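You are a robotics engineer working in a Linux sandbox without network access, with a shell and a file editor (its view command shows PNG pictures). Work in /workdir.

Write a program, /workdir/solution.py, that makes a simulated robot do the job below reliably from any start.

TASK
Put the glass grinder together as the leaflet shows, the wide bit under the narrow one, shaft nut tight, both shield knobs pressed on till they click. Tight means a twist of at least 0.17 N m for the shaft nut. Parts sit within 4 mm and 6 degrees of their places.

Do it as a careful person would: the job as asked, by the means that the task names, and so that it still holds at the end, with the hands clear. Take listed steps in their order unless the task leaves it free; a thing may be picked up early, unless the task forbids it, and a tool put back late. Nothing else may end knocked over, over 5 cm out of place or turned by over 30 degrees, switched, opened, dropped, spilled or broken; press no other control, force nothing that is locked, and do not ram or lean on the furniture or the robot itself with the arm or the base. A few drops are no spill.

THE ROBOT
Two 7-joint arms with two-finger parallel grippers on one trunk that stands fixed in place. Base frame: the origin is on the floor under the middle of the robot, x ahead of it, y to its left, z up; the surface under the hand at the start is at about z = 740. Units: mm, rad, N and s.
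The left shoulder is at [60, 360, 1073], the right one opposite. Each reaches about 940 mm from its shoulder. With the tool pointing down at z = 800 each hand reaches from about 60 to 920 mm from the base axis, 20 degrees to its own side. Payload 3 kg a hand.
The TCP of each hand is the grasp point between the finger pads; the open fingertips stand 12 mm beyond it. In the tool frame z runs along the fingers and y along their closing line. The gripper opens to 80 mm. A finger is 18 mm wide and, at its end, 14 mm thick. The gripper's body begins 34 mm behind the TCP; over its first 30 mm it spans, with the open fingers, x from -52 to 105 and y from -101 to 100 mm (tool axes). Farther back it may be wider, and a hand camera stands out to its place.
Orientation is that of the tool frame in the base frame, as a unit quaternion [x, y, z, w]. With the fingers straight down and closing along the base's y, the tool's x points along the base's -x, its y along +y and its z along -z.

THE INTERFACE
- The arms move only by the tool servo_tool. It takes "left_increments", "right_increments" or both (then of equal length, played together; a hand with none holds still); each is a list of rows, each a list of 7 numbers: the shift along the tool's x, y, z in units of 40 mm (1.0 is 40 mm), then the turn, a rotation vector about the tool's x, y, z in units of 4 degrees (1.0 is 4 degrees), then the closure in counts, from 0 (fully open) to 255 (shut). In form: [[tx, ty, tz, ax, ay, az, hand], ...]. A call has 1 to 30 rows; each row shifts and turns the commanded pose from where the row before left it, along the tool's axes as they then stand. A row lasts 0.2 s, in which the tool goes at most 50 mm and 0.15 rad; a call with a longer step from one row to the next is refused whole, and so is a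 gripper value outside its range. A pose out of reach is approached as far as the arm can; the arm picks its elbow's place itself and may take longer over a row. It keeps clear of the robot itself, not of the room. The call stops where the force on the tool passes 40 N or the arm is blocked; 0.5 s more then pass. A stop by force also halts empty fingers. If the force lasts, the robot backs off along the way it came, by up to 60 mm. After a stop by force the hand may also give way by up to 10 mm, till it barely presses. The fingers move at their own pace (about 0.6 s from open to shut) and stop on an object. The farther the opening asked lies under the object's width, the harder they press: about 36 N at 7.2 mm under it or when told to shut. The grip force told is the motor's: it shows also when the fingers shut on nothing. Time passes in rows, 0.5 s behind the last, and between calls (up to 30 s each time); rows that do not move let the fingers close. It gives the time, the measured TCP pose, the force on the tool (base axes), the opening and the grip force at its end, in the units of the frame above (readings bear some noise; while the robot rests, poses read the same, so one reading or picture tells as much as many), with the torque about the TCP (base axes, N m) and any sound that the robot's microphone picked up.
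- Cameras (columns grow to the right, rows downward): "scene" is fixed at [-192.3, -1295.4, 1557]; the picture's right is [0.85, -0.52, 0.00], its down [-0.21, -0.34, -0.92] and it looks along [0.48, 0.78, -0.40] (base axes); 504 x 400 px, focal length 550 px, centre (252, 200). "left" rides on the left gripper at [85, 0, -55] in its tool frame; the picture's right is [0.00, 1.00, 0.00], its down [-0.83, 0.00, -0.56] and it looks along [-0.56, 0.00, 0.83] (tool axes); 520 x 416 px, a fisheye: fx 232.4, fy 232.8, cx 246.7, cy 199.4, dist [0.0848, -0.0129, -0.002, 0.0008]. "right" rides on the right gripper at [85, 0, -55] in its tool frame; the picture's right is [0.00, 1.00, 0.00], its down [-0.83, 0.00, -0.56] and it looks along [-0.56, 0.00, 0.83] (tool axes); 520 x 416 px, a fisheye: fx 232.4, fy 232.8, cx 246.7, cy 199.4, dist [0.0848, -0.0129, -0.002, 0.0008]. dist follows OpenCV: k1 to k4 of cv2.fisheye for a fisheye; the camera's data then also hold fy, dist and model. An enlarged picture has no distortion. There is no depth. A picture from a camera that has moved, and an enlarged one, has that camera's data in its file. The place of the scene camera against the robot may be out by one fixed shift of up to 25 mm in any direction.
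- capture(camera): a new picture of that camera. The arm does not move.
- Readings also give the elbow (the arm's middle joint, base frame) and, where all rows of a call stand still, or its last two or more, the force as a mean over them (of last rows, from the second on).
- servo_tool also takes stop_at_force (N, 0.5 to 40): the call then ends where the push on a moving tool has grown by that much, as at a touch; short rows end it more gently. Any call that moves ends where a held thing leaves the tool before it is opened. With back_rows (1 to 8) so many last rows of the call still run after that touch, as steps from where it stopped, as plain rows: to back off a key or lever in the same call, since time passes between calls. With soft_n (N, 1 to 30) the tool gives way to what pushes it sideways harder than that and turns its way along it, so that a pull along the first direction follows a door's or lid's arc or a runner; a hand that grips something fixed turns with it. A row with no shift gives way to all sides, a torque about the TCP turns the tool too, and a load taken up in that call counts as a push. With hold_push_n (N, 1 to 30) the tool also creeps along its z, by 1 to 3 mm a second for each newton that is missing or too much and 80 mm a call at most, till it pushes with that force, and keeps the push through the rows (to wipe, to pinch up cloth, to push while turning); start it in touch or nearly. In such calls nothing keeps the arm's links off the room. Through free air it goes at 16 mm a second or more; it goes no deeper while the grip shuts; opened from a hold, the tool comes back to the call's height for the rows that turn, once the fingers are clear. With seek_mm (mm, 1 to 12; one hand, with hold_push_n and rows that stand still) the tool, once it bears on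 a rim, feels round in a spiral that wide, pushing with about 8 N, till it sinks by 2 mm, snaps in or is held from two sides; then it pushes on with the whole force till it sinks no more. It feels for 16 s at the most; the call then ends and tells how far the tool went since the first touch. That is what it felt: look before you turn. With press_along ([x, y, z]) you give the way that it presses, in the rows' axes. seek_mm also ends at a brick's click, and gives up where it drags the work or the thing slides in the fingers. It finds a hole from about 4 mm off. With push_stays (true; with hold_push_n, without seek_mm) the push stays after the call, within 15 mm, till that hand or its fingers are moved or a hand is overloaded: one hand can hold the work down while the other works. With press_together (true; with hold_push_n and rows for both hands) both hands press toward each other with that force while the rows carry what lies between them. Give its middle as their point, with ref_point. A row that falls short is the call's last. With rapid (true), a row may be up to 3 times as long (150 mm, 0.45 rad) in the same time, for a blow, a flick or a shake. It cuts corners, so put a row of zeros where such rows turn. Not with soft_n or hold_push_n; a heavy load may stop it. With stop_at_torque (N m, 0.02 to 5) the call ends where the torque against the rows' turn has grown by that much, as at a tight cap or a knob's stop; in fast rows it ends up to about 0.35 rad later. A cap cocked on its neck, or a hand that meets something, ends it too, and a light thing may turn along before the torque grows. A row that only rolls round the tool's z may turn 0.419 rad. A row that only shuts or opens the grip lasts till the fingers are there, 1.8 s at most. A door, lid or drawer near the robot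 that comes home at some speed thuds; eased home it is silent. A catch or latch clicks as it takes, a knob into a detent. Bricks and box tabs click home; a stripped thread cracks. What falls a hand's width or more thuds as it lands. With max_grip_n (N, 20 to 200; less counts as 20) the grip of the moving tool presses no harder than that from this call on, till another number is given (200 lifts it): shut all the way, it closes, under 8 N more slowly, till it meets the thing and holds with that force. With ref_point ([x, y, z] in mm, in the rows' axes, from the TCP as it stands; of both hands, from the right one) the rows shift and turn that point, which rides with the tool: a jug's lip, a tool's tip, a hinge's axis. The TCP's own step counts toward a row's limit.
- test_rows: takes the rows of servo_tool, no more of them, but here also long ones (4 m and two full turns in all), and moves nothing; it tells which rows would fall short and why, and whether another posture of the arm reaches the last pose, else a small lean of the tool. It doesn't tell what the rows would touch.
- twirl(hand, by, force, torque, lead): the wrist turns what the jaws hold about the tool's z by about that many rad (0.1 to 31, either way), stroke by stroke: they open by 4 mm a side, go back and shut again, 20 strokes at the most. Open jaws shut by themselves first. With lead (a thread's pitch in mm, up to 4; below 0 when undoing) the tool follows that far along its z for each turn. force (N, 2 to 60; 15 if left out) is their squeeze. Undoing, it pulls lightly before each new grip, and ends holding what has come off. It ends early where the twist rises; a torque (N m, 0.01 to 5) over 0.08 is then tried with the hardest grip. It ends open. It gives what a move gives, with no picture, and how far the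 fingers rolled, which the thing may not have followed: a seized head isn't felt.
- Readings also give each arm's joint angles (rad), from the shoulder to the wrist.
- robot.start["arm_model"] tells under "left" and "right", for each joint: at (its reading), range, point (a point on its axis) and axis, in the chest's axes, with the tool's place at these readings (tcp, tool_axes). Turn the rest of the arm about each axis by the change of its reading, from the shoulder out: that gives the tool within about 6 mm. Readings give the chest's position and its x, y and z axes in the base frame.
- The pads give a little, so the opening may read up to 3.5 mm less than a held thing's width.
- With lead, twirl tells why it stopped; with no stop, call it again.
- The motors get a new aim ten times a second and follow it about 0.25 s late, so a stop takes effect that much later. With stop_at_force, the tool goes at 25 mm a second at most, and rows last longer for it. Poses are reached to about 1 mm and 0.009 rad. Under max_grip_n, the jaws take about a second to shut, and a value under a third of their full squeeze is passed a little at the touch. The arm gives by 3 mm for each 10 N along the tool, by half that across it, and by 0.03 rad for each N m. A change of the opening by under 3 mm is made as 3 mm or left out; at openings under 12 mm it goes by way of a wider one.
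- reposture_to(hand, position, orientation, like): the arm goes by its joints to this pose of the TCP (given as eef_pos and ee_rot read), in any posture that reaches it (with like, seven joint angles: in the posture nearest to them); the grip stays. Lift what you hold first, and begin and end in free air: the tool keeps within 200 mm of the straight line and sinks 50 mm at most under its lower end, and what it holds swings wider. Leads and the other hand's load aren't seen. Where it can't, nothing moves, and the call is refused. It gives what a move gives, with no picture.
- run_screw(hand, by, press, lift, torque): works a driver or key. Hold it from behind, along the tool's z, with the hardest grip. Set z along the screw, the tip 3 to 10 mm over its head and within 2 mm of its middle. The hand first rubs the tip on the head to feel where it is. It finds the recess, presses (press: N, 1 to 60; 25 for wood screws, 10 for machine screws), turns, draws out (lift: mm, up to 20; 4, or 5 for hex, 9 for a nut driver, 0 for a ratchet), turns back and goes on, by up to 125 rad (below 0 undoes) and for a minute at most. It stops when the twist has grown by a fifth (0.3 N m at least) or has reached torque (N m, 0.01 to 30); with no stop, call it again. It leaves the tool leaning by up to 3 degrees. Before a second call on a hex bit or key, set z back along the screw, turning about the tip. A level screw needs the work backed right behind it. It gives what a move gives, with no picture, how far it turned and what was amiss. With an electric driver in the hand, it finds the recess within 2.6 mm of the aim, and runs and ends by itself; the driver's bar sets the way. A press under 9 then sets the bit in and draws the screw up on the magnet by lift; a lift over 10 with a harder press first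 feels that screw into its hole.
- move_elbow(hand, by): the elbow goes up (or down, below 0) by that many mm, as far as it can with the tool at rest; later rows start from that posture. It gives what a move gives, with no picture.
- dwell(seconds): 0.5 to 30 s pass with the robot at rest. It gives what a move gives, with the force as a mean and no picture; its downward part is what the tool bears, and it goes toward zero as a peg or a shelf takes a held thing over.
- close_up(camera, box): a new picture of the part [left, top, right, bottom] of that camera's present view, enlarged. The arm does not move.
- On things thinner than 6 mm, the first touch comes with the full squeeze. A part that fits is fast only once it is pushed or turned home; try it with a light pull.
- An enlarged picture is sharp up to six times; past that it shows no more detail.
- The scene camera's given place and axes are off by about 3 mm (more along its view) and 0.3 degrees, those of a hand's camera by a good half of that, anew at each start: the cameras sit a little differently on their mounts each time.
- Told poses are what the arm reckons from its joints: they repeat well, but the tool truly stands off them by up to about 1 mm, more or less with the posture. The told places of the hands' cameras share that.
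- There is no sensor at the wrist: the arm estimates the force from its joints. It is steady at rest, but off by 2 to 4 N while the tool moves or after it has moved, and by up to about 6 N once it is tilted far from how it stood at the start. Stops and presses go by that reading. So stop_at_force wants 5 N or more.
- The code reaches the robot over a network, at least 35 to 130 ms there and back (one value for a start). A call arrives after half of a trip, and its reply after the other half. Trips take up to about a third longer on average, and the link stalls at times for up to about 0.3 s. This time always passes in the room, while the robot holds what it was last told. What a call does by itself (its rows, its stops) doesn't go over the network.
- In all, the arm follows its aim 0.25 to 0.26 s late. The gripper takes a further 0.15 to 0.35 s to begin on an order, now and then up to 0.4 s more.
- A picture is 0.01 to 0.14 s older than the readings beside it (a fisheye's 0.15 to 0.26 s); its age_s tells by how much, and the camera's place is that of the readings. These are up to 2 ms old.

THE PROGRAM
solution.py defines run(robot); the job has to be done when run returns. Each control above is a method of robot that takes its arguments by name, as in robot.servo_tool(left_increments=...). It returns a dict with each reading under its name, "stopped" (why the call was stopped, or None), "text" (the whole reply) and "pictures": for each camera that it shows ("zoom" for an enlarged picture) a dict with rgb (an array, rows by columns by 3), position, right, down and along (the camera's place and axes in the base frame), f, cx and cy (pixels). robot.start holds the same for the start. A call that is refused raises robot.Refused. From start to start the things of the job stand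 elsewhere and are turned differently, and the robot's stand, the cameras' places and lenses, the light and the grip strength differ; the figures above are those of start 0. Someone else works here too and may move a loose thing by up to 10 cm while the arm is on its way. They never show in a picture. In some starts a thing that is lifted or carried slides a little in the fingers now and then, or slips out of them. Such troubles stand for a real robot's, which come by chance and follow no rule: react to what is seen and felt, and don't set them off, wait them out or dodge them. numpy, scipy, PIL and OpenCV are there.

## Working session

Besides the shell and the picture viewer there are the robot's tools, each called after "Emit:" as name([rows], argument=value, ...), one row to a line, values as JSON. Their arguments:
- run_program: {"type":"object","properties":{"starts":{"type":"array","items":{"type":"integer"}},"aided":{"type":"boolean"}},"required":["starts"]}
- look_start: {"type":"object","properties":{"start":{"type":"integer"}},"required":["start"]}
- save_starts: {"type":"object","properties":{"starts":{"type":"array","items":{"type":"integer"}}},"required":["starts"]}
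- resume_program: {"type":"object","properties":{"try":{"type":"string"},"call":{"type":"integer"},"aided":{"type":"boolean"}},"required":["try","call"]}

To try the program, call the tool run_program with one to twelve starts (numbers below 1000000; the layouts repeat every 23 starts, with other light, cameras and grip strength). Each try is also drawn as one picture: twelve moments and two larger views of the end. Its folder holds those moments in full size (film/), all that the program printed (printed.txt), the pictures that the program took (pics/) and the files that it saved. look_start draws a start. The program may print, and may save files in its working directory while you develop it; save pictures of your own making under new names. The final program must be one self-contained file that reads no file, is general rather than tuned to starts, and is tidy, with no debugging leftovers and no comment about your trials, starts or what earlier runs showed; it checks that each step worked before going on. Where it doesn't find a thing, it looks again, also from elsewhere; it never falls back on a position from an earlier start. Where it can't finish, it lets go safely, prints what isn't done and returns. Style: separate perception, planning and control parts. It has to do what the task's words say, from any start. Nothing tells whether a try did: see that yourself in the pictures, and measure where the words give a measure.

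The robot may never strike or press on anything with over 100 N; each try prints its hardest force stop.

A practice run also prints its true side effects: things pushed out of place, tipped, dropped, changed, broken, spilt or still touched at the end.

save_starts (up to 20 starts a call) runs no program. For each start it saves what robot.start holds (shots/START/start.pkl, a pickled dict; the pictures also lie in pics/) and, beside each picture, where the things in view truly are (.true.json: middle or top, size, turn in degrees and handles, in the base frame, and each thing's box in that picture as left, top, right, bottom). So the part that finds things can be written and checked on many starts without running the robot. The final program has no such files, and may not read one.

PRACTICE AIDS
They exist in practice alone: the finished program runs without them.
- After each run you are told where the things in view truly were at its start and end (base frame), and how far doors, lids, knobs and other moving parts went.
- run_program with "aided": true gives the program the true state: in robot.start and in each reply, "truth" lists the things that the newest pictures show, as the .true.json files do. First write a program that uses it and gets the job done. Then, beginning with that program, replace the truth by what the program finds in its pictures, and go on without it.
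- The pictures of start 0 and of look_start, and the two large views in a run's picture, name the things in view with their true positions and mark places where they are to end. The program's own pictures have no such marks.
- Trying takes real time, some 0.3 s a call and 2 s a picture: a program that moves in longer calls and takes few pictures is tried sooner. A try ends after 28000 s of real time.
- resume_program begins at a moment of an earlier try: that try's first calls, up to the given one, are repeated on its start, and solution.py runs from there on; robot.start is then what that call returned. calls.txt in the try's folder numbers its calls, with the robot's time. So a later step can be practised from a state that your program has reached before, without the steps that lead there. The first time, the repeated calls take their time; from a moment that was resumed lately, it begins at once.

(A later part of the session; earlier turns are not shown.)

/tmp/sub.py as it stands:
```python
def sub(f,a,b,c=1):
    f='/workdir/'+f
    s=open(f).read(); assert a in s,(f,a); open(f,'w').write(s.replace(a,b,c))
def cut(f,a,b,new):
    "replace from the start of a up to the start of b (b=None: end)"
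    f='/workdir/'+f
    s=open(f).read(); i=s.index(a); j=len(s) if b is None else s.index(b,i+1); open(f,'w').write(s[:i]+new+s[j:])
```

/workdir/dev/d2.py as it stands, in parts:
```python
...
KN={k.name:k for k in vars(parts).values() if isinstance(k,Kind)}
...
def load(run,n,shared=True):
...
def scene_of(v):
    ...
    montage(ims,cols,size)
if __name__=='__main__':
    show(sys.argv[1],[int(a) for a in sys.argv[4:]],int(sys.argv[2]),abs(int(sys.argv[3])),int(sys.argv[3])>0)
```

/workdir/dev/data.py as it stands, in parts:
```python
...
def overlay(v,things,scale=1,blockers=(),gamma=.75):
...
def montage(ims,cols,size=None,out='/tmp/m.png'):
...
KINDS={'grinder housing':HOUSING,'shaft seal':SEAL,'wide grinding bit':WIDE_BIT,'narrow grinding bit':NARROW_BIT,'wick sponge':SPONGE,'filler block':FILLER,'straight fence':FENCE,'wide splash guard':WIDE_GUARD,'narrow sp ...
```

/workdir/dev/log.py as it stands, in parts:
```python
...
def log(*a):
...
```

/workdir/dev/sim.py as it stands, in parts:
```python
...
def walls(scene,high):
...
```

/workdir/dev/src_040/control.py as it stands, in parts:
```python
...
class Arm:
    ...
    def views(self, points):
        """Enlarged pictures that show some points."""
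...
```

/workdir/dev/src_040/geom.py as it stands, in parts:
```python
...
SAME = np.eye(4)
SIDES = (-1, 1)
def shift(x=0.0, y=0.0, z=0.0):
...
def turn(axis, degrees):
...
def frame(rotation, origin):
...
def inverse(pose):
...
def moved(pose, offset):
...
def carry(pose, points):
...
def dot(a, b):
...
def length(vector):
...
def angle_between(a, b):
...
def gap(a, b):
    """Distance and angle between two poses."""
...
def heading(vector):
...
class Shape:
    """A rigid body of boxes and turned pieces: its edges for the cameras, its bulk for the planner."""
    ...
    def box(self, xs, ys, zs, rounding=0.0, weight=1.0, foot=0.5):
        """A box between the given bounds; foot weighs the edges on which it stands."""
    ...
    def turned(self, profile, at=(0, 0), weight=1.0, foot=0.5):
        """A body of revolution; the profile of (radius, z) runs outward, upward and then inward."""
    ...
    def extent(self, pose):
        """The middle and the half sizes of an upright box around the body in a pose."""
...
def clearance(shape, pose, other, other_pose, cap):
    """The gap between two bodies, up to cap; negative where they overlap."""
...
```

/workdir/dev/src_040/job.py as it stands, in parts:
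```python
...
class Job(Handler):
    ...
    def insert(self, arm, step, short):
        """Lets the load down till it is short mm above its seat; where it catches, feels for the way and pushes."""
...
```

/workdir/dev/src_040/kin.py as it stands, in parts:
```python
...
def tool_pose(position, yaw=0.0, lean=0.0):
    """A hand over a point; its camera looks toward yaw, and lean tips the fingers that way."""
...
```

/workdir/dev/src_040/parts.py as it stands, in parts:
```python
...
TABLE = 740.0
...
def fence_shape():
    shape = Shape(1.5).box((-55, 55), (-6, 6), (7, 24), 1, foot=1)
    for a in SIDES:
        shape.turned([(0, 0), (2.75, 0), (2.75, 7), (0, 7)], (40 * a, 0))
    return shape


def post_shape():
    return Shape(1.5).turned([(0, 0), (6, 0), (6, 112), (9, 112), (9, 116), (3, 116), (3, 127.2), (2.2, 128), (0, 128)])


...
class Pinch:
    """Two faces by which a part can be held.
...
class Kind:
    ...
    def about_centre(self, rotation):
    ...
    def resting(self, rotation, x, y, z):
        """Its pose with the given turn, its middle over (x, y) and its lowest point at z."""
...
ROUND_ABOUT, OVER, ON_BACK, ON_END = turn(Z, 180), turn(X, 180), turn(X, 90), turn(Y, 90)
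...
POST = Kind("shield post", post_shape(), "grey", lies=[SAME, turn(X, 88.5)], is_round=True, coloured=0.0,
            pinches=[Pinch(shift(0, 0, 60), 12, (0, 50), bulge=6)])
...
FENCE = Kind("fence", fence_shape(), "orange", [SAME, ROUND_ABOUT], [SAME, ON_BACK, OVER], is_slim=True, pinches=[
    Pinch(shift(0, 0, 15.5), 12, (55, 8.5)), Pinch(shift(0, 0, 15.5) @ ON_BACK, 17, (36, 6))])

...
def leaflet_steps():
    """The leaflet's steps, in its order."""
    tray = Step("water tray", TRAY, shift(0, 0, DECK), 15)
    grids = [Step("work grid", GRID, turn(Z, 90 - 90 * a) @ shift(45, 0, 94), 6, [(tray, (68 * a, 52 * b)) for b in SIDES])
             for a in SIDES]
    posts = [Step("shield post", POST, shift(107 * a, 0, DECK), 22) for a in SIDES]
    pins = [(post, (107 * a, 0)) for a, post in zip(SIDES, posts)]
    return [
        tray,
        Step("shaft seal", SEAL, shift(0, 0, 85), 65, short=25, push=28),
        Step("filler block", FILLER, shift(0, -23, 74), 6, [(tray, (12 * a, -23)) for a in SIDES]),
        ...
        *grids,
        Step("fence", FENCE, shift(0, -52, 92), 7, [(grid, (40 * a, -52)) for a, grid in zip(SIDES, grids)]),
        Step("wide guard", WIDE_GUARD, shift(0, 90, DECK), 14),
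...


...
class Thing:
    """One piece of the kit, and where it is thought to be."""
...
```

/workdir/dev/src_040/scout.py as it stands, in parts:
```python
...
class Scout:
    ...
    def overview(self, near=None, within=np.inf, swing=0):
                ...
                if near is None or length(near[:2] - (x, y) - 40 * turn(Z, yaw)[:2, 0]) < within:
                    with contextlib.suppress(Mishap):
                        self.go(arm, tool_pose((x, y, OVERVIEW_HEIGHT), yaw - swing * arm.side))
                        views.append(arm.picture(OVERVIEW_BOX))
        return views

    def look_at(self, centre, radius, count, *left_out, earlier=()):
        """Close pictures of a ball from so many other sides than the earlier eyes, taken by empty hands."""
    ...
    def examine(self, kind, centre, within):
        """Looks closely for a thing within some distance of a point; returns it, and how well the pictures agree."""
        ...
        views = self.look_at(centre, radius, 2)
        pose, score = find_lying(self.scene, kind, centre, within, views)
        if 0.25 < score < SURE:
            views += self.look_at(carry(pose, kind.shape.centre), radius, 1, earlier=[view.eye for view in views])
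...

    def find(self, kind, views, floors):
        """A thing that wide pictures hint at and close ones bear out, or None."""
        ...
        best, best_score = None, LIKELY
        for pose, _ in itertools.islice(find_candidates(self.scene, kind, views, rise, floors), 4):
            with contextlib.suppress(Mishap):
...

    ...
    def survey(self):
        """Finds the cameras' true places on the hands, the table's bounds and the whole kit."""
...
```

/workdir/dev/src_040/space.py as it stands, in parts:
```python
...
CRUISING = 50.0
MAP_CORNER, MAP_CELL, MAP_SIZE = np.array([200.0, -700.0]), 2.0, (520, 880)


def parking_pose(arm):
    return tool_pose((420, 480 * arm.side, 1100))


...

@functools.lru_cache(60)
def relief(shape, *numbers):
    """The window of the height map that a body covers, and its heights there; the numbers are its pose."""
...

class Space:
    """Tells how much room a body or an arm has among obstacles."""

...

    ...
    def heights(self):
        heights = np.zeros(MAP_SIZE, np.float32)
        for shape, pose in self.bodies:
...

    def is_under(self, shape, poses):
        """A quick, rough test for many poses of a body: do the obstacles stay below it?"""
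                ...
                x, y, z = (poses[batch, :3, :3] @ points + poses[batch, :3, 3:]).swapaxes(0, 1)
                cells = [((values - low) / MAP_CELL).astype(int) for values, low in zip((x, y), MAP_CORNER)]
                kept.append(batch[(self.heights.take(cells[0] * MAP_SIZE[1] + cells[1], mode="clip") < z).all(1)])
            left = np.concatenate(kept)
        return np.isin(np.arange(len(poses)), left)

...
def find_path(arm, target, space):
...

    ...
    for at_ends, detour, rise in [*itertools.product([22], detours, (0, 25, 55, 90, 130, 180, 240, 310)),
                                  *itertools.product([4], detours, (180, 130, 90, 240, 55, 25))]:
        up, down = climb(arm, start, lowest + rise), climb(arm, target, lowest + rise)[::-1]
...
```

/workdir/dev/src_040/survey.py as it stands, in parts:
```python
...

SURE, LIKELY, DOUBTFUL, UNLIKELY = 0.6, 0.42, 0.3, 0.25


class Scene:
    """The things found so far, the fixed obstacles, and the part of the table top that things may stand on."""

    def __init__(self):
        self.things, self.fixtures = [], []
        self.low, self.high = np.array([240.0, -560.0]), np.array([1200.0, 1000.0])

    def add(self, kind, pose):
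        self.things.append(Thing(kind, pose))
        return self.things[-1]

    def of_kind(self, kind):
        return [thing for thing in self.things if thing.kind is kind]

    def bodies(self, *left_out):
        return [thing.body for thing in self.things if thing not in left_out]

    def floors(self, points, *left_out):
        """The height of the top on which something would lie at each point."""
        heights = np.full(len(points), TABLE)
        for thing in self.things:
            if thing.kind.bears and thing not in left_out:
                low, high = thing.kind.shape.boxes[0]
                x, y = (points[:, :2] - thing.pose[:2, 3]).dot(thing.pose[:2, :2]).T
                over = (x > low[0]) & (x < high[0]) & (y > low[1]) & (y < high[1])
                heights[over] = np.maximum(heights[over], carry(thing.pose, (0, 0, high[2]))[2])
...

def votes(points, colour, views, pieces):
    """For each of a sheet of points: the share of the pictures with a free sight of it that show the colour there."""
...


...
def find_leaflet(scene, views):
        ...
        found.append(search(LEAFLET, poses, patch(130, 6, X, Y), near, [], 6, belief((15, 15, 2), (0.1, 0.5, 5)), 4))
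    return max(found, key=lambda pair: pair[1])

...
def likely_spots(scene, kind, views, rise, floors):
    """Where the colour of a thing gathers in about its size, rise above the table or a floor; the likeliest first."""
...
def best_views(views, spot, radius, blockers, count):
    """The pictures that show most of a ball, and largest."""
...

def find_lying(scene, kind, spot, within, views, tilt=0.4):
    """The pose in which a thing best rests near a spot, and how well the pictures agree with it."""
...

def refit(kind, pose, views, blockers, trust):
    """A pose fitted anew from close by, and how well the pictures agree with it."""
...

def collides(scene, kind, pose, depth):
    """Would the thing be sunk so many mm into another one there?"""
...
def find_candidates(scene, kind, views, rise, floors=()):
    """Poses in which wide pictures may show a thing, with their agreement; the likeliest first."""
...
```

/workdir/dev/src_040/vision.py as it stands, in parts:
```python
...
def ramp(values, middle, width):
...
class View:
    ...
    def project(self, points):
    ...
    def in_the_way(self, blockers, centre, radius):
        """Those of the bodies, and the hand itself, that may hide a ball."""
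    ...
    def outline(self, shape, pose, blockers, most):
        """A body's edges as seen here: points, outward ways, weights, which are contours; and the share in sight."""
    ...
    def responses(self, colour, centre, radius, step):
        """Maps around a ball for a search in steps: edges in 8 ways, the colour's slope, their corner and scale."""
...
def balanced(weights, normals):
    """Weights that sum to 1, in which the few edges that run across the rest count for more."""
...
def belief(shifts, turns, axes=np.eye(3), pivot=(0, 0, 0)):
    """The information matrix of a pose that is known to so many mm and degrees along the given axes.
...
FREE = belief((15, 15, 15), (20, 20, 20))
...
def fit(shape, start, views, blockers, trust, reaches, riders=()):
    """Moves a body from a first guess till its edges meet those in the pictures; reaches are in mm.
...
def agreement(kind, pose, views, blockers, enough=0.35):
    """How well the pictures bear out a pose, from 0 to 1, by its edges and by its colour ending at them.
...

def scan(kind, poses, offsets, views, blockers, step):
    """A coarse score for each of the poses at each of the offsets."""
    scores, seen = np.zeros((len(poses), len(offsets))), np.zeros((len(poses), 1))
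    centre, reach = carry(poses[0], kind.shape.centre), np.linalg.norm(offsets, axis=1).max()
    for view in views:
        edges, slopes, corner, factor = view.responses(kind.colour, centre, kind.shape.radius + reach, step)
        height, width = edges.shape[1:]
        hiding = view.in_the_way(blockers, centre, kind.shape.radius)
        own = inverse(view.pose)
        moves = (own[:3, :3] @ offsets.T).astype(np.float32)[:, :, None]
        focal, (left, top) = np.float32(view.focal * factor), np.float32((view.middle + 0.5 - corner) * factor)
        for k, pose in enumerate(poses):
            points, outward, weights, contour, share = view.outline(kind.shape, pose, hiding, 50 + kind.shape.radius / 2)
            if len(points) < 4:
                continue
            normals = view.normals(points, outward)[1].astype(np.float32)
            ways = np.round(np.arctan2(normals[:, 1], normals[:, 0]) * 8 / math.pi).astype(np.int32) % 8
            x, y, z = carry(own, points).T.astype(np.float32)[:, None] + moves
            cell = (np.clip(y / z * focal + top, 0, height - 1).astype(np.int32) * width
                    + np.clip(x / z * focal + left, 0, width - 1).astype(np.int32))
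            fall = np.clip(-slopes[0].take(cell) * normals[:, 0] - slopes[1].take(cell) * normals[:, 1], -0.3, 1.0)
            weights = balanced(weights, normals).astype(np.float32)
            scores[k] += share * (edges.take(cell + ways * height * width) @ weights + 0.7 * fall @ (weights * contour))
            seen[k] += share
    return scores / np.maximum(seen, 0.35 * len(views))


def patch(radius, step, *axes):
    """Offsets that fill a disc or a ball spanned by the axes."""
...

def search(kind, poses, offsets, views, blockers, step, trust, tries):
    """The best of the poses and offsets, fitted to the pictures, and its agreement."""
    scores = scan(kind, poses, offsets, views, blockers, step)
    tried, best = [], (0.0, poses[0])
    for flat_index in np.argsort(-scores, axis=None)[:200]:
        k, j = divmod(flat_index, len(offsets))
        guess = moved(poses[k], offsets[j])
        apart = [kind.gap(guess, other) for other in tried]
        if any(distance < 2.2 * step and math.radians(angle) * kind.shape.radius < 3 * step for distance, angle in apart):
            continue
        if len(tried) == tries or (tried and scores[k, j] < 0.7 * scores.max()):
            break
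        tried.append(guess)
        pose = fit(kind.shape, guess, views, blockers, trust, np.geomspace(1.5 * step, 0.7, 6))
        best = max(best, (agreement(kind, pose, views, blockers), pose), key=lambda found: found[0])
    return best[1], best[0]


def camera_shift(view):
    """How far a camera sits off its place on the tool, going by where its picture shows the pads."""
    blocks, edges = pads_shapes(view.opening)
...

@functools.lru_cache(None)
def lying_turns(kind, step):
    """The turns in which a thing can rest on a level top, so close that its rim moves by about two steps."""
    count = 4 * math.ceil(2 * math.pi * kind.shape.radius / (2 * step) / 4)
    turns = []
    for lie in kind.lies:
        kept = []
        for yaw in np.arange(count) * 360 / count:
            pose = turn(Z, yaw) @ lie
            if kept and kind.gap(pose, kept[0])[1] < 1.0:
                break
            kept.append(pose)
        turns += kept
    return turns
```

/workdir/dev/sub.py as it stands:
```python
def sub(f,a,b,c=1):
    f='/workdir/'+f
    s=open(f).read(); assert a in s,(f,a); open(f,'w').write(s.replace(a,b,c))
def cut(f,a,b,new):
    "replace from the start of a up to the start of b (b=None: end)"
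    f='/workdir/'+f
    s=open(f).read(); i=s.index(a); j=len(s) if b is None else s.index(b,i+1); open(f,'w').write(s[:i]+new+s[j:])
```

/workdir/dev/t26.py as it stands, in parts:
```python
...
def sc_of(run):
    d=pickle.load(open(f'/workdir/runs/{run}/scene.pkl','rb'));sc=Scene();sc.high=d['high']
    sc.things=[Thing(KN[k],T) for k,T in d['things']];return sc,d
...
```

```bash
cd /workdir; cat > /tmp/ed.py <<'E'
from sub import *
# ---- scan / search with offsets of each pose's own
cut('src/vision.py','def scan(kind','def patch(','''def scan(kind, poses, offsets, views, blockers, step):
    """A coarse score for each of the poses at each of its offsets, all in one row."""
    scores, seen = [np.zeros(len(own)) for own in offsets], np.zeros(len(poses))
    centre, reach = carry(poses[0], kind.shape.centre), max(np.sqrt(dot(own, own).max()) for own in offsets)
    for view in views:
        edges, slopes, corner, factor = view.responses(kind.colour, centre, kind.shape.radius + reach, step)
        height, width = edges.shape[1:]
        hiding = view.in_the_way(blockers, centre, kind.shape.radius)
        inward = inverse(view.pose)
        focal, (left, top) = np.float32(view.focal * factor), np.float32((view.middle + 0.5 - corner) * factor)
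        for k, pose in enumerate(poses):
            points, outward, weights, contour, share = view.outline(kind.shape, pose, hiding, 50 + kind.shape.radius / 2)
            if len(points) < 4:
                continue
            normals = view.normals(points, outward)[1].astype(np.float32)
            ways = np.round(np.arctan2(normals[:, 1], normals[:, 0]) * 8 / math.pi).astype(np.int32) % 8
            moves = (inward[:3, :3] @ offsets[k].T).astype(np.float32)[:, :, None]
            x, y, z = carry(inward, points).T.astype(np.float32)[:, None] + moves
            cell = (np.clip(y / z * focal + top, 0, height - 1).astype(np.int32) * width
                    + np.clip(x / z * focal + left, 0, width - 1).astype(np.int32))
            fall = np.clip(-slopes[0].take(cell) * normals[:, 0] - slopes[1].take(cell) * normals[:, 1], -0.3, 1.0)
            weights = balanced(weights, normals).astype(np.float32)
            scores[k] += share * (edges.take(cell + ways * height * width) @ weights + 0.7 * fall @ (weights * contour))
            seen[k] += share
    return np.hstack([own / max(share, 0.35 * len(views)) for own, share in zip(scores, seen)])


''')
cut('src/vision.py','def search(kind','def camera_shift','''def search(kind, poses, offsets, views, blockers, step, trust, tries):
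    """The best of the poses and offsets, fitted to the pictures, and its agreement; offsets may be a list with each pose's own."""
    offsets = offsets if isinstance(offsets, list) else [offsets] * len(poses)
    scores, ends = scan(kind, poses, offsets, views, blockers, step), np.cumsum([len(own) for own in offsets])
    tried, best = [], (0.0, poses[0])
    for number in np.argsort(-scores)[:70 * tries]:
        k = np.searchsorted(ends, number, "right")
        guess = moved(poses[k], offsets[k][number - ends[k]])
        apart = [kind.gap(guess, other) for other in tried]
        if any(distance < 2.2 * step and math.radians(angle) * kind.shape.radius < 3 * step for distance, angle in apart):
            continue
        if len(tried) == tries or (tried and scores[number] < 0.7 * scores.max()):
            break
        tried.append(guess)
        pose = fit(kind.shape, guess, views, blockers, trust, np.geomspace(1.5 * step, 0.7, 6))
        best = max(best, (agreement(kind, pose, views, blockers), pose), key=lambda found: found[0])
    return best[1], best[0]


''')
cut('src/vision.py','@functools.lru_cache(None)\ndef lying_turns',None,'')
s=open('/workdir/src/vision.py').read().rstrip()+'\n';open('/workdir/src/vision.py','w').write(s)
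# ---- height map moves to the scene part
cut('src/space.py','@functools.lru_cache(60)\ndef relief','class Space','')
sub('src/space.py','MAP_CORNER, MAP_CELL, MAP_SIZE = np.array([200.0, -700.0]), 2.0, (520, 880)\n','')
cut('src/space.py','        heights = np.zeros(MAP_SIZE, np.float32)','    def is_under','''        return height_map(self.bodies)

''')
sub('src/space.py','''                cells = [((values - low) / MAP_CELL).astype(int) for values, low in zip((x, y), MAP_CORNER)]
                kept.append(batch[(self.heights.take(cells[0] * MAP_SIZE[1] + cells[1], mode="clip") < z).all(1)])
''','''                kept.append(batch[(self.heights.take(map_cells(x, y), mode="clip") < z).all(1)])
''')
sub('src/survey.py','''0.3, 0.25
''','''0.3, 0.25
MAP_CORNER, MAP_CELL, MAP_SIZE = np.array([200.0, -700.0]), 2.0, (520, 880)


def map_cells(x, y):
    """Where in the height map some places are."""
    row, column = (np.floor((values - low) / MAP_CELL).astype(np.int32) for values, low in zip((x, y), MAP_CORNER))
    return row * MAP_SIZE[1] + column


@functools.lru_cache(60)
def relief(shape, *numbers):
    """The window of the height map that a body covers, and its heights there; the numbers are its pose."""
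    pose = np.reshape(numbers, (4, 4))
    middle, half = shape.extent(pose)[:, :2]
    window = tuple(map(slice, *(np.clip((middle + side * half - MAP_CORNER) // MAP_CELL + (side > 0), 0, MAP_SIZE).astype(int)
                                for side in SIDES)))
    cells = (np.moveaxis(np.mgrid[window], 0, -1) + 0.5) * MAP_CELL + MAP_CORNER
    return window, np.array([shape.tops(pose, np.pad(row, ((0, 0), (0, 1)))) for row in cells], np.float32).reshape(cells.shape[:2])


def height_map(bodies):
    heights = np.zeros(MAP_SIZE, np.float32)
    for shape, pose in bodies:
        window, tops = relief(shape, *pose.ravel())
        heights[window] = np.maximum(heights[window], tops)
    return heights
''')
cut('src/survey.py','def find_lying(','def refit(','''@functools.lru_cache(None)
def lying_turns(kind, step):
    """The ways in which a thing can rest on a level top, each at yaws so close that its rim moves by about two steps."""
    count = 4 * math.ceil(2 * math.pi * kind.shape.radius / (2 * step) / 4)
    yaws = [turn(Z, 360 * k / count) for k in range(count)]
    return [(lie, yaws[:next((k for k in range(1, count) if kind.gap(yaws[k] @ lie, lie)[1] < 1.0), count)]) for lie in kind.lies]


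def find_lying(scene, kind, spot, within, views, tilt=0.4):
    """The pose in which a thing best rests flat near a spot, and how well the pictures agree with it."""
    step = round(max(1.2 + kind.shape.radius / 35, within / 8), 1)
    floors = [TABLE]
    if kind.shape.radius < 80:
        floors = np.unique(scene.floors(spot + patch(within, within / 2, X, Y)).round())
    poses = [kind.resting(yaw @ lie, *spot[:2], floor) for lie, yaws in lying_turns(kind, step) for yaw in yaws for floor in floors]
    tilt = max(tilt, kind.wobble)
    return search(kind, poses, patch(within, step, X, Y), views, scene.bodies(), step, belief((15, 15, 1.2), (tilt, tilt, 20)), 3)


def soles(shape, lie, step):
    """A few points of a lying body's underside, from its middle; they are drawn in, so that it may graze its neighbours."""
    points = carry(lie, shape.skin - shape.centre)
    points[:, :2] -= np.clip(points[:, :2], -step, step)
    points = points[np.argsort(points[:, 2])]
    return points[np.unique(np.round(points[:, :2] / (2 * step)), axis=0, return_index=True)[1]]


def resting_poses(scene, kind, spot, within, step):
    """The turns in which a thing can rest on what stands near a spot, flat or aslant; each with the offsets at which it does."""
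    heights, offsets = np.maximum(height_map(scene.fixtures + scene.bodies()), TABLE), patch(within, step, X, Y)
    cells = map_cells(*(spot + offsets).T[:2])[:, None, None] - map_cells(*spot[:2])
    for lie, yaws in lying_turns(kind, step):
        points = soles(kind.shape, lie, step)
        swings = np.minimum(np.degrees(2 * step / (abs(points[:, :2]).max(0) + step)), 22.0)
        angles = np.array([pair for pair in itertools.product(*(swing * np.arange(-8, 9) for swing in swings)) if length(pair) < 46])
        tilts = np.array([turn(Y, pitch) @ turn(X, roll) for pitch, roll in angles])
        for yaw in yaws:
            x, y, z = np.moveaxis((yaw @ tilts)[:, :3, :3] @ points.T, 1, 0).astype(np.float32)
            rises = (heights.take(cells + map_cells(x + spot[0], y + spot[1]), mode="clip") - z).max(2)
            lowest = (rises + 0.05 * abs(angles).sum(1)).argmin(1)
            for k in np.unique(lowest):
                yield (shift(*spot) @ yaw @ tilts[k] @ lie @ shift(*-kind.shape.centre),
                       offsets[lowest == k] + np.outer(rises[lowest == k, k] - spot[2], Z))


def find_fallen(scene, kind, spot, within, views):
    """Like find_lying, for a thing that may lie on others or lean on them."""
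    step = round(1.6 + kind.shape.radius / 35 + within / 150, 1)
    spot = np.array([*spot[:2], scene.floors(spot[None])[0] + 10])
    poses, offsets = zip(*((pose, own[own[:, 2] < 150]) for pose, own in resting_poses(scene, kind, spot, within, step)
                           if own[:, 2].min() < 150))
    return search(kind, poses, list(offsets), views, scene.bodies(), step, FREE, 8)


def find_alike(scene, kind, guess, views):
    """The best of the poses near a guess in which a thing fills about the same room, and how well the pictures agree."""
    size, step, turns = np.ptp(kind.shape.bounds, axis=0), 1.2 + kind.shape.radius / 80, []
    for rotation in Rotation.create_group("O").as_matrix():
        pose = guess @ kind.about_centre(frame(rotation, 0))
        if abs(abs(rotation) @ size - size).max() < 13 and all(kind.gap(pose, other)[1] > 1 for other in turns):
            turns.append(pose)
    swing = min(12.0, math.degrees(2 * step / kind.shape.radius))
    tilts = [SAME] + [turn(side * axis, swing) for axis in (X, Y, Z) for side in SIDES]
    return best_of(search(kind, [pose @ kind.about_centre(tilt) for tilt in tilts], patch(5 * step, step, X, Y, Z),
                          views, scene.bodies(), step, FREE, 2) for pose in turns)


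''')
sub('src/survey.py','''def votes(points''','''def best_of(findings):
    """Of some poses, each with its agreement, the one that agrees best."""
    return max(findings, key=lambda found: found[1])


def votes(points''')
sub('src/survey.py','return max(found, key=lambda pair: pair[1])','return best_of(found)')
E
cd /tmp; python3 ed.py; cd /workdir/dev; cat > t32.py <<'E'
# t32.py RUN kind x y within views... : offline search for a fallen thing
from d2 import *
import time
from sim import walls
def scene_for(run,v):
    sc=scene_of(v);walls(sc,pickle.load(open(f'/workdir/runs/{run}/scene.pkl','rb'))['high']);return sc
def desc(kind,pose,v):
    c=carry(pose,kind.shape.centre);ts=[t for t in v.truth if KINDS.get(t['name']) is kind]
    t=min(ts,key=lambda t:length(c-t['centre'])) if ts else None
    return '%s yaw %.0f tilt %.0f'%(c.round(1),heading(pose[:3,0]),angle_between(pose[:3,2],Z))+(' err %s true tilt %s'%((c-t['centre']).round(1),t['tilt']) if t else '')
if __name__=='__main__':
    run,kind=sys.argv[1],KN[sys.argv[2].replace('_',' ')];x,y,within=map(float,sys.argv[3:6])
    vs=[load(run,int(n)) for n in sys.argv[6:]];sc=scene_for(run,vs[-1])
    t=time.time();p,s=find_fallen(sc,kind,np.array([x,y,750]),within,vs);print('fallen',desc(kind,p,vs[-1]),'%.2f %.1fs'%(s,time.time()-t))
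    t=time.time();p,s=find_alike(sc,kind,p,vs);print('alike',desc(kind,p,vs[-1]),'%.2f %.1fs'%(s,time.time()-t))
    montage([overlay(v,[(kind.shape,p)]) for v in vs],3,430)
E
python3 t32.py 040_start4 shield_post 689 -78 100 206 207 208; python3 t32.py 040_start4 shield_post 689 -78 100 206 207;  python3 t32.py 040_start18 fence 750 10 20 41 42 43
```

```text
fallen [ 720.1 -112.4  758. ] yaw 82 tilt 99 err [-0.9  0.6 -1. ] true tilt 102 0.44 4.0s
alike [ 719.5 -113.   759. ] yaw -99 tilt 102 err [-1.5 -0.   0. ] true tilt 102 0.58 0.2s
fallen [ 722.3 -112.4  756.8] yaw 83 tilt 98 err [ 1.3  0.6 -2.2] true tilt 102 0.41 2.9s
alike [ 719.7 -112.2  756.9] yaw -97 tilt 99 err [-1.3  0.8 -2.1] true tilt 102 0.51 0.1s
fallen [746.2  13.4 754.5] yaw 21 tilt 93 err [-0.8  0.4  0.5] true tilt 93 0.64 2.2s
alike [746.5  10.7 749.2] yaw 21 tilt 16 err [-0.5 -2.3 -4.8] true tilt 93 0.64 0.4s
```

```bash
cd /workdir/dev; cat > /tmp/a.py <<'E'
import sys;sys.path.insert(0,'/workdir/dev')
from t32 import *
run='040_start18';vs=[load(run,n) for n in (41,42,43)];sc=scene_for(run,vs[-1]);kind=FENCE
p,s=find_fallen(sc,kind,np.array([750.,10,750]),20,vs);q,s2=find_alike(sc,kind,p,vs)
ims=[]
for T in (p,q):
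    print([round(agreement(kind,T,[v],sc.bodies()),2) for v in vs])
    ims+=[overlay(v,[(kind.shape,T)],2)[140:900,140:900] for v in vs]
montage(ims,3,500)
E
python3 /tmp/a.py
```

```text
[np.float64(0.59), np.float64(0.62), np.float64(0.7)]
[np.float64(0.67), np.float64(0.64), np.float64(0.62)]
```

View /tmp/m.png

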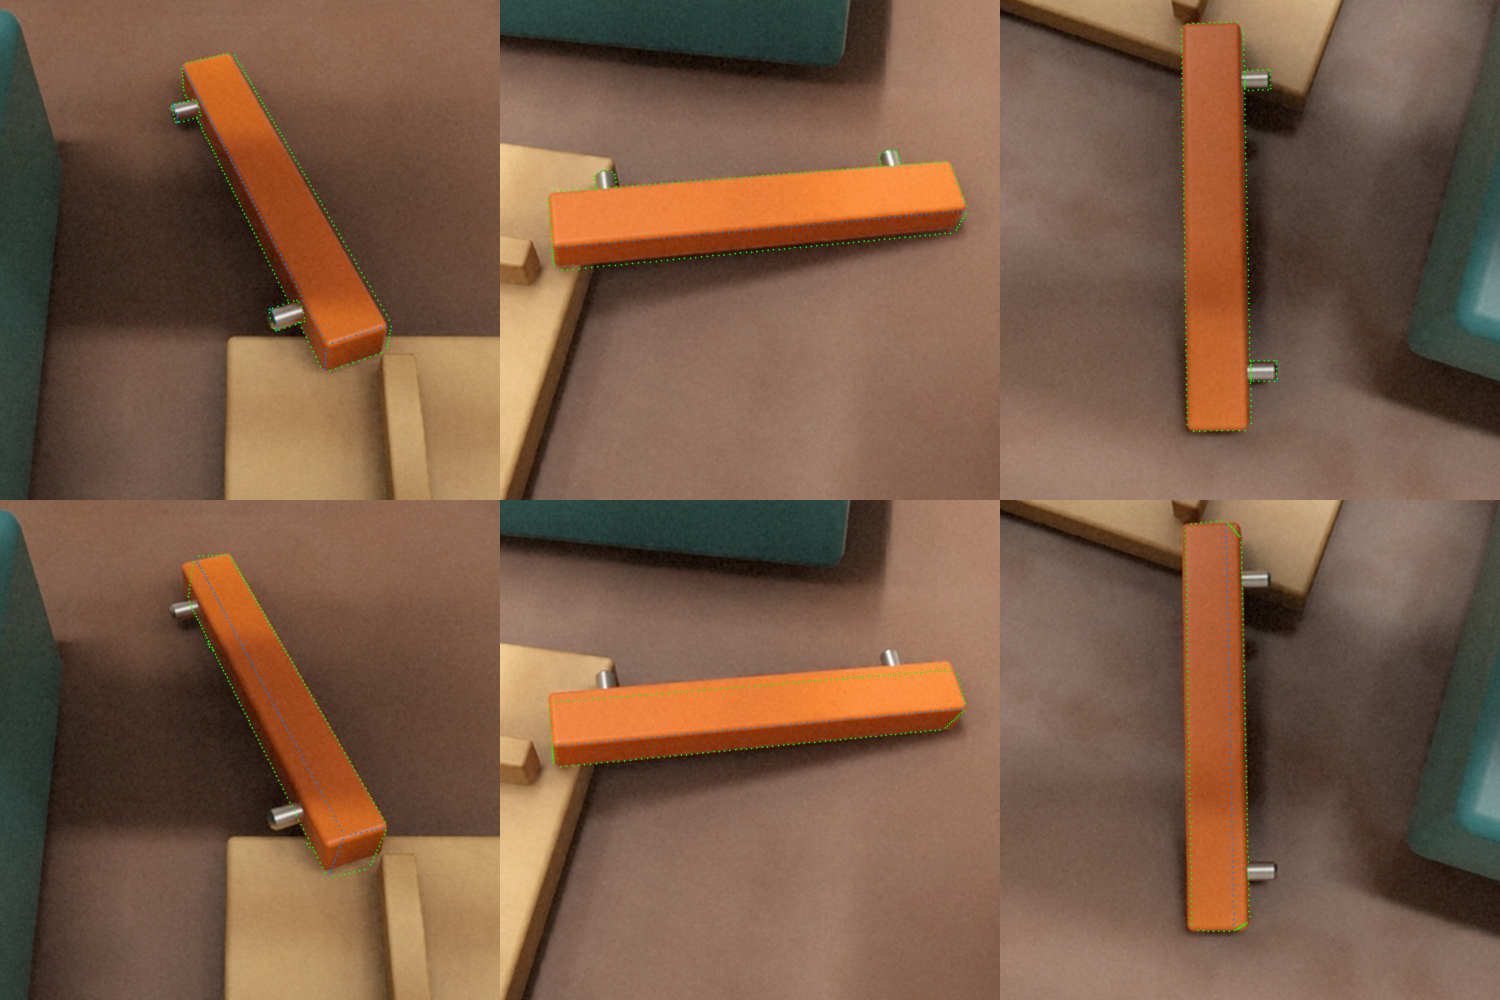

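```bash
cd /workdir; cat > /tmp/ed.py <<'E'
from sub import *
sub('src/parts.py','box((-55, 55), (-6, 6), (7, 24), 1, foot=1)','box((-55, 55), (-6, 6), (8, 24), 1, foot=1)')
sub('src/parts.py','[(0, 0), (2.75, 0), (2.75, 7), (0, 7)]','[(0, 0), (2.75, 0), (2.75, 8), (0, 8)]')
sub('src/parts.py','Pinch(shift(0, 0, 15.5), 12, (55, 8.5)), Pinch(shift(0, 0, 15.5) @ ON_BACK, 17, (36, 6))','Pinch(shift(0, 0, 16), 12, (55, 8)), Pinch(shift(0, 0, 16) @ ON_BACK, 16, (36, 6))')
sub('src/parts.py','FENCE, shift(0, -52, 92), 7,','FENCE, shift(0, -52, 91), 8,')
E
cd /tmp; python3 ed.py; cd /workdir/dev; python3 t32.py 040_start18 fence 750 10 20 41 42 43; cat > /tmp/a.py <<'E'
import sys;sys.path.insert(0,'/workdir/dev')
from t32 import *
run='040_start4';vs=[load(run,n) for n in (206,207,208)];sc=scene_for(run,vs[-1]);kind=POST
p,s=find_fallen(sc,kind,np.array([720.,-110,750]),20,vs);q,s2=find_alike(sc,kind,p,vs)
ims=[]
for T in (q,):
    print([round(agreement(kind,T,[v],sc.bodies()),2) for v in vs])
    for v in vs:
        c=(v.size-1-v.project(carry(T,kind.shape.centre)))*3;x,y=np.clip(c.astype(int)-420,0,1560-840)
        ims+=[overlay(v,[(kind.shape,T)],3)[y:y+840,x:x+840]]
montage(ims,3,560)
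E
python3 /tmp/a.py
```

```text
fallen [745.9  14.2 754.7] yaw 21 tilt 93 err [-1.1  1.2  0.7] true tilt 93 0.70 2.1s
alike [746.   14.2 754.6] yaw -159 tilt 94 err [-1.   1.2  0.6] true tilt 93 0.70 0.4s
[np.float64(0.55), np.float64(0.56), np.float64(0.66)]
```

View /tmp/m.png

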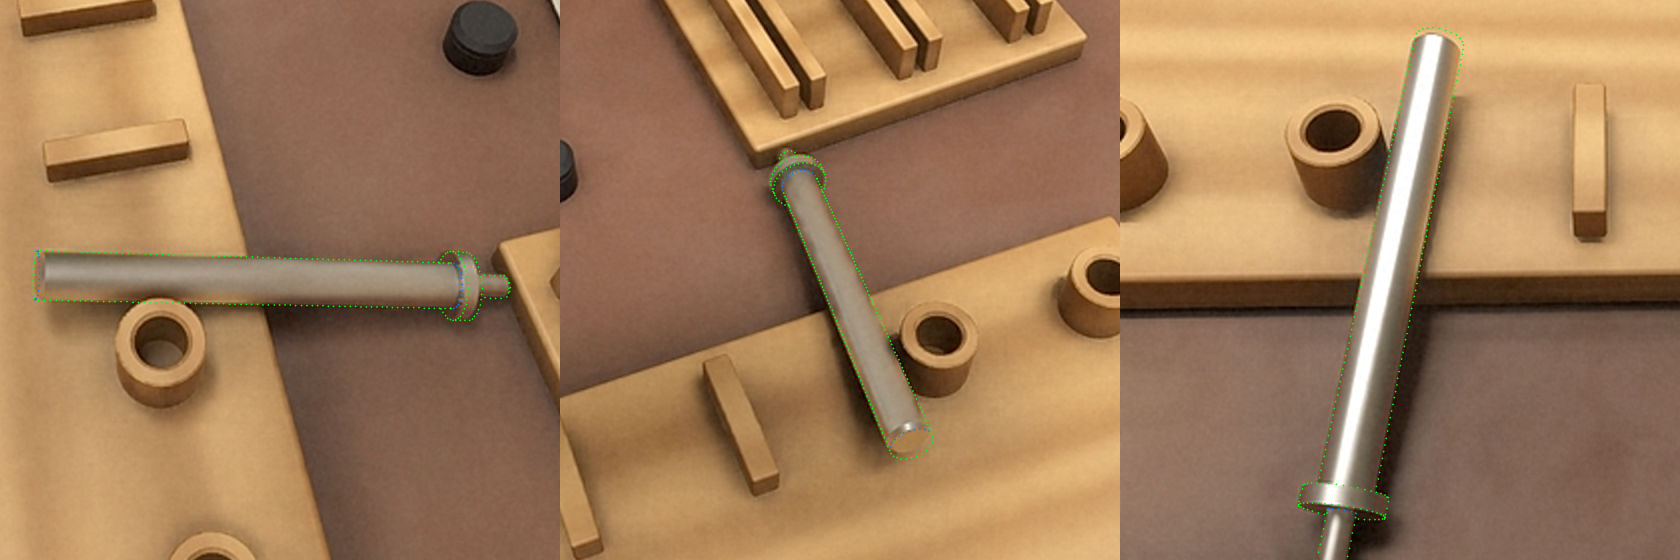

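```bash
cd /workdir; cat > /tmp/ed.py <<'E'
from sub import *
sub('src/parts.py','''    return Shape(1.5).turned([(0, 0), (6, 0), (6, 112), (9, 112), (9, 116), (3, 116), (3, 127.2), (2.2, 128), (0, 128)])''',
'''    return Shape(1.5).turned([(0, 0), (5, 0), (6, 1), (6, 112), (9, 112), (9, 116), (3, 116), (3, 127.2), (2.2, 128), (0, 128)])''')
cut('src/survey.py','def find_alike','def refit(','''def sunk(scene, kind, pose):
    """How deep a thing would be in the table or in another thing."""
    centre = carry(pose, kind.shape.centre)
    return max(TABLE - carry(pose, kind.shape.corners)[:, 2].min(),
               *(99 if length(centre - thing.centre) < 10 else -clearance(kind.shape, pose, *thing.body, 1.0) for thing in scene.things))


def plausible(scene, kind, pose, score):
    """A pose with its agreement, which is less if the thing would be sunk into something there."""
    return pose, score * ramp(-sunk(scene, kind, pose), -3.5, 3.0)


def find_alike(scene, kind, guess, views):
    """The best of the poses near a guess in which a thing fills about the same room, and how well the pictures agree."""
    size, step, turns = np.ptp(kind.shape.bounds, axis=0), 1.2 + kind.shape.radius / 80, []
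    for rotation in Rotation.create_group("O").as_matrix():
        pose = guess @ kind.about_centre(frame(rotation, 0))
        if abs(abs(rotation) @ size - size).max() < 13 and all(kind.gap(pose, other)[1] > 1 for other in turns):
            turns.append(pose)
    swing = min(12.0, math.degrees(2 * step / kind.shape.radius))
    tilts = [kind.about_centre(turn(axis, swing)) for axis in (0 * X, X, Y, Z, -X, -Y, -Z)]
    found = (search(kind, [pose @ tilt for tilt in tilts], patch(5 * step, step, X, Y, Z), views, scene.bodies(), step, FREE, 2)
             for pose in turns)
    return best_of(plausible(scene, kind, *each) for each in found)


def find_resting(scene, kind, spot, within, views):
    """The pose in which a thing rests near a spot, flat if that fits as well; and how well the pictures agree."""
    flat = plausible(scene, kind, *find_lying(scene, kind, spot, within, views))
    if flat[1] > SURE:
        return flat
    fallen = plausible(scene, kind, *find_fallen(scene, kind, spot, within + 0.25 * kind.shape.radius, views))
    other = best_of([fallen, find_alike(scene, kind, best_of([flat, fallen])[0], views)])
    return other if other[1] > flat[1] + 0.05 else flat


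''')
cut('src/survey.py','def collides',None,'''def find_candidates(scene, kind, views, rise, floors=(), near=None):
    """Poses in which wide pictures may show a thing, with their agreement; the likeliest first.

    A thing without a colour of its own is looked for tile by tile, outward from a point.
    """
    doubtful, tiles = [], scene.cells(120.0).reshape(-1, 3) + (40, 40, rise)
    spots = (likely_spots(scene, kind, views, rise, floors)[:8 if kind.shape.radius < 30 else 6] if kind.coloured
             else sorted(tiles, key=lambda tile: length(tile - near))[:3 * len(views)])
    for spot in spots:
        close = best_views(views, spot, kind.shape.radius, scene.bodies(), 3)
        if close:
            found = (find_lying(scene, kind, spot, 6 + 0.4 * kind.shape.radius, close, 2.0) if kind.coloured
                     else find_alike(scene, kind, find_fallen(scene, kind, spot, 85, close)[0], close))
            if sunk(scene, kind, found[0]) > 7 + 0.1 * kind.shape.radius * (near is not None):
                continue
            if found[1] > LIKELY:
                yield found
            else:
                doubtful.append(found)
    yield from sorted(doubtful, key=lambda found: -found[1])
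''')
cut('src/scout.py','''        pose, score = find_lying(self.scene, kind, centre, within, views)
        if 0.25''','    def find(self','''        pose, score = find_resting(self.scene, kind, centre, within, views)
        if UNLIKELY < score and (score < SURE or within > 30):
            centre, eyes = carry(pose, kind.shape.centre), [view.eye for view in views]
            views += self.look_at(centre, 1.15 * kind.shape.radius + 10, 1 + (within > 30), earlier=eyes)
            pose, score = find_resting(self.scene, kind, centre, 10, views[-3:])
        return Thing(kind, pose), score

''')
sub('src/scout.py','find_candidates(self.scene, kind, views, rise, floors), 4)','find_candidates(self.scene, kind, views, rise, floors, self.lost.get(kind)), 4)')
sub('src/scout.py','''            with contextlib.suppress(Mishap):
                thing, score = self.examine(kind, near, 22)
                yield thing if score > SURE - 0.1 else None
''','''            for within in (22, 110):
                with contextlib.suppress(Mishap):
                    thing, score = self.examine(kind, near, within)
                    yield thing if score > SURE - 0.1 else None
''')
sub('src/space.py','(180, 130, 90, 240, 55, 25))]','(180, 130, 90, 240, 55, 25, 0))]')
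sub('src/space.py','tool_pose((420, 480 * arm.side, 1100))','tool_pose((390, 530 * arm.side, 1100))')
E
cd /tmp; python3 ed.py; cd /workdir/dev; grep -n "collides\|find_tumbled\|lying_turns" ../src/*.py *.py | cut -c1-120 | head; cat > t33.py <<'E'
# re-run every logged examine offline with find_resting
from t32 import *
import re
for run in sys.argv[2:]:
    L=open(f'/workdir/runs/{run}/log.txt').read().split('\n');last=None
    for l in L:
        m=re.match(r'\[(\d+) c',l)
        if not m: continue
        n=int(m[1])
        e=re.search(r'examine ([a-z ]+) \[([^\]]*)\].*score ([\d.]+)',l)
        if e and last is not None and re.search(sys.argv[1],l):
            kind=KN[e[1]];c=np.array(e[2].split(),float)+(3,-4,0)
            vs=[load(run,k) for k in range(max(last,n-3),n)];sc=scene_for(run,vs[-1])
            t=time.time();p,s=find_resting(sc,kind,c,10,vs);dt=time.time()-t
            if dt>0.8 or s<0.6: print(run,n,len(vs),kind.name,'was',e[3],'now %.2f'%s,desc(kind,p,vs[-1]),'%.1fs'%dt,flush=True)
        if 'examine' in l or 'load' in l or 'MISHAP' in l: last=n
        if n>260: break
E
python3 t33.py . 040_start9 040_start0 040_start6 040_start18 040_start2 037_start1 037_start7 036_start13 036_start15 036_start14 036_start19 2>&1 | tail -50
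```

```text
../src/survey.py:150:def lying_turns(kind, step):
../src/survey.py:163:    poses = [kind.resting(yaw @ lie, *spot[:2], floor) for lie, yaws in lying_turns(kind, step) for
../src/survey.py:180:    for lie, yaws in lying_turns(kind, step):
t11.py:10:t=time.time();p,s=find_tumbled(sc,FENCE,p,V);print(carry(p,FENCE.shape.centre),heading(p[:3,0]),angle_between(
t7.py:12:        poses=[k.resting(r,c[0]+4,c[1]-5,z) for r in lying_turns(k,step) for z in ((740,754) if k.shape.radius<
040_start9 38 3 eye shield was 0.44 now 0.44 [900.3 572.1 752.5] yaw 85 tilt 0 err [ 227.3 -201.9    2.5] true tilt 0 2.7s
040_start9 47 3 fence was 0.81 now 0.42 [498.5 139.9 762.9] yaw 166 tilt 50 err [0.5 2.9 2.9] true tilt 8 2.4s
040_start9 68 3 shaft seal was 0.81 now 0.56 [ 380.8 -205.4  744.2] yaw -23 tilt 0 err [-0.2  0.6  0.2] true tilt 0 0.4s
040_start0 44 3 fence was 0.60 now 0.72 [700.5  13.  760.3] yaw 19 tilt 11 err [ 0.5 -0.   1.3] true tilt 10 4.0s
040_start6 150 2 fence was 0.00 now 0.16 [482.  -98.5 752.6] yaw -26 tilt 173 err [28.  -8.5  6.6] true tilt 90 1.7s
040_start6 209 2 eye shield was 0.24 now 0.83 [681.3 696.4 751.1] yaw 170 tilt 0 err [-0.7 -0.6  1.1] true tilt 0 1.1s
040_start18 35 2 water tray was 0.64 now 0.60 [565.5 448.1 756.6] yaw 169 tilt 0 err [0.5 1.1 1.6] true tilt 0 2.0s
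040_start18 44 3 fence was 0.54 now 0.74 [745.9  14.3 754.6] yaw -159 tilt 93 err [-1.1  1.3  0.6] true tilt 93 3.0s
040_start18 47 3 fence was 0.40 now 0.26 [762.2 153.9 745.1] yaw -88 tilt 83 err [ 15.2 140.9  -8.9] true tilt 93 5.5s
040_start18 50 3 fence was 0.00 now 0.23 [758.7 245.3 745.2] yaw 92 tilt 89 err [ 11.7 232.3  -8.8] true tilt 93 6.1s
040_start18 52 2 fence was 0.09 now 0.07 [915.4 393.1 745.8] yaw -168 tilt 90 err [168.4 380.1  -8.2] true tilt 93 1.6s
040_start2 36 3 water tray was 0.49 now 0.48 [534.5 496.  755.6] yaw 154 tilt 1 err [1.5 1.  0.6] true tilt 0 2.7s
040_start2 38 2 water tray was 0.04 now 0.07 [647.5 754.8 755. ] yaw 0 tilt 0 err [114.5 259.8   0. ] true tilt 0 2.1s
040_start2 76 3 shaft seal was 0.66 now 0.49 [381.8 -24.3 743.9] yaw -45 tilt 0 err [-0.2  0.7 -0.1] true tilt 0 0.6s
037_start1 38 3 eye shield was 0.45 now 0.37 [747.6 319.2 750.1] yaw 101 tilt 1 err [ -32.4 -290.8    0.1] true tilt 0 3.1s
037_start1 62 2 shield knob was 0.08 now 0.11 [269.8 284.  749.8] yaw -11 tilt 90 0.7s
037_start1 64 2 shield knob was 0.08 now 0.06 [270.6 214.4 749.9] yaw -32 tilt 90 0.6s
037_start7 38 3 eye shield was 0.48 now 0.42 [772.7 363.1 751.9] yaw 81 tilt 0 err [  69.7 -301.9    1.9] true tilt 0 3.2s
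037_start7 41 3 eye shield was 0.27 now 0.31 [885.5 457.9 751.8] yaw 8 tilt 0 err [ 182.5 -207.1    1.8] true tilt 0 2.4s
037_start7 58 3 wide bit was 0.00 now 0.00 [481.4 -53.2 751.1] yaw 91 tilt 90 err [  4.4 126.8  -0.9] true tilt 90 0.9s
037_start7 63 3 narrow bit was 0.00 now 0.00 [462.8 -55.2 748.4] yaw 16 tilt 90 err [-348.2  -30.2   -1.6] true tilt 0 0.9s
036_start13 38 3 eye shield was 0.39 now 0.39 [903.3 349.8 756.1] yaw -92 tilt 1 err [ 118.3 -231.2    6.1] true tilt 0 2.4s
036_start13 46 2 fence was 0.00 now 0.84 [ 489.7 -295.5  754.8] yaw 179 tilt 88 err [-0.3  0.5  0.8] true tilt 90 1.5s
036_start13 48 2 fence was 0.09 now 0.07 [1034.1  634.2  743.3] yaw -90 tilt 90 err [544.1 930.2 -10.7] true tilt 90 1.5s
036_start13 50 2 fence was 0.08 now 0.12 [1040.5  254.7  749. ] yaw 92 tilt 92 err [550.5 550.7  -5. ] true tilt 90 1.5s
036_start13 52 2 fence was 0.11 now 0.00 [833.6 681.1 740.2] yaw -180 tilt 90 err [343.6 977.1 -13.8] true tilt 90 1.4s
036_start15 50 3 wick sponge was 0.95 now 0.34 [623.6  43.4 765.2] yaw 107 tilt 176 err [ 1.6 -2.6  3.2] true tilt 54 1.1s
036_start15 55 3 narrow bit was 0.00 now 0.00 [626.8  37.4 747.5] yaw 13 tilt 90 err [-177.2   87.4   -2.5] true tilt 0 0.9s
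036_start14 35 2 water tray was 0.62 now 0.72 [564.9 461.  754.4] yaw -84 tilt 0 err [-0.1  0.  -0.6] true tilt 0 1.6s
036_start19 38 3 eye shield was 0.59 now 0.59 [894.3 335.9 753.5] yaw 88 tilt 0 err [ 157.3 -233.1    3.5] true tilt 0 2.1s
```

```bash
cd /workdir/runs; python3 - <<'E'
import glob,re,numpy as np,collections
T=collections.defaultdict(list);F=collections.defaultdict(list)
for f in sorted(glob.glob('03[6-9]_start*/log.txt')+glob.glob('040*/log.txt')):
    for l in open(f):
        if 'survey done' in l: break
        e=re.search(r'examine ([a-z ]+) \[.*?(?:err \[([^\]]*)\].*)?score ([\d.]+)',l)
        if e:
            m=re.search(r'err \[([^\]]*)\]',l)
            ok=(np.linalg.norm(np.array(m[1].split(),float))<6) if m else float(e[3])>0.45
            (T if ok else F)[e[1]].append(float(e[3]))
for k in T: print(k,len(T[k]),'true low',sorted(T[k])[:6],'median',np.median(T[k]),'false high',sorted(F[k])[-5:])
E
```

```text
water tray 45 true low [0.49, 0.52, 0.61, 0.62, 0.62, 0.63] median 0.75 false high [0.04, 0.06, 0.07, 0.17]
eye shield 45 true low [0.62, 0.65, 0.73, 0.74, 0.74, 0.76] median 0.85 false high [0.53, 0.56, 0.57, 0.58, 0.59]
work grid 90 true low [0.62, 0.65, 0.67, 0.68, 0.68, 0.69] median 0.8 false high []
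fence 44 true low [0.54, 0.6, 0.61, 0.62, 0.62, 0.62] median 0.78 false high [0.08, 0.09, 0.09, 0.11, 0.4]
shaft seal 45 true low [0.61, 0.62, 0.72, 0.75, 0.76, 0.77] median 0.85 false high []
filler block 45 true low [0.8, 0.85, 0.85, 0.86, 0.87, 0.88] median 0.96 false high []
wick sponge 45 true low [0.77, 0.85, 0.87, 0.88, 0.89, 0.89] median 0.96 false high []
wide bit 45 true low [0.59, 0.61, 0.61, 0.61, 0.62, 0.64] median 0.81 false high [0.0, 0.0, 0.08, 0.09, 0.1]
narrow bit 45 true low [0.63, 0.69, 0.75, 0.75, 0.76, 0.78] median 0.88 false high [0.0, 0.0, 0.0, 0.0, 0.0]
shaft nut 45 true low [0.66, 0.77, 0.77, 0.77, 0.79, 0.79] median 0.81 false high []
shield knob 90 true low [0.67, 0.71, 0.72, 0.74, 0.76, 0.76] median 0.91 false high [0.0, 0.08, 0.08, 0.13]
```

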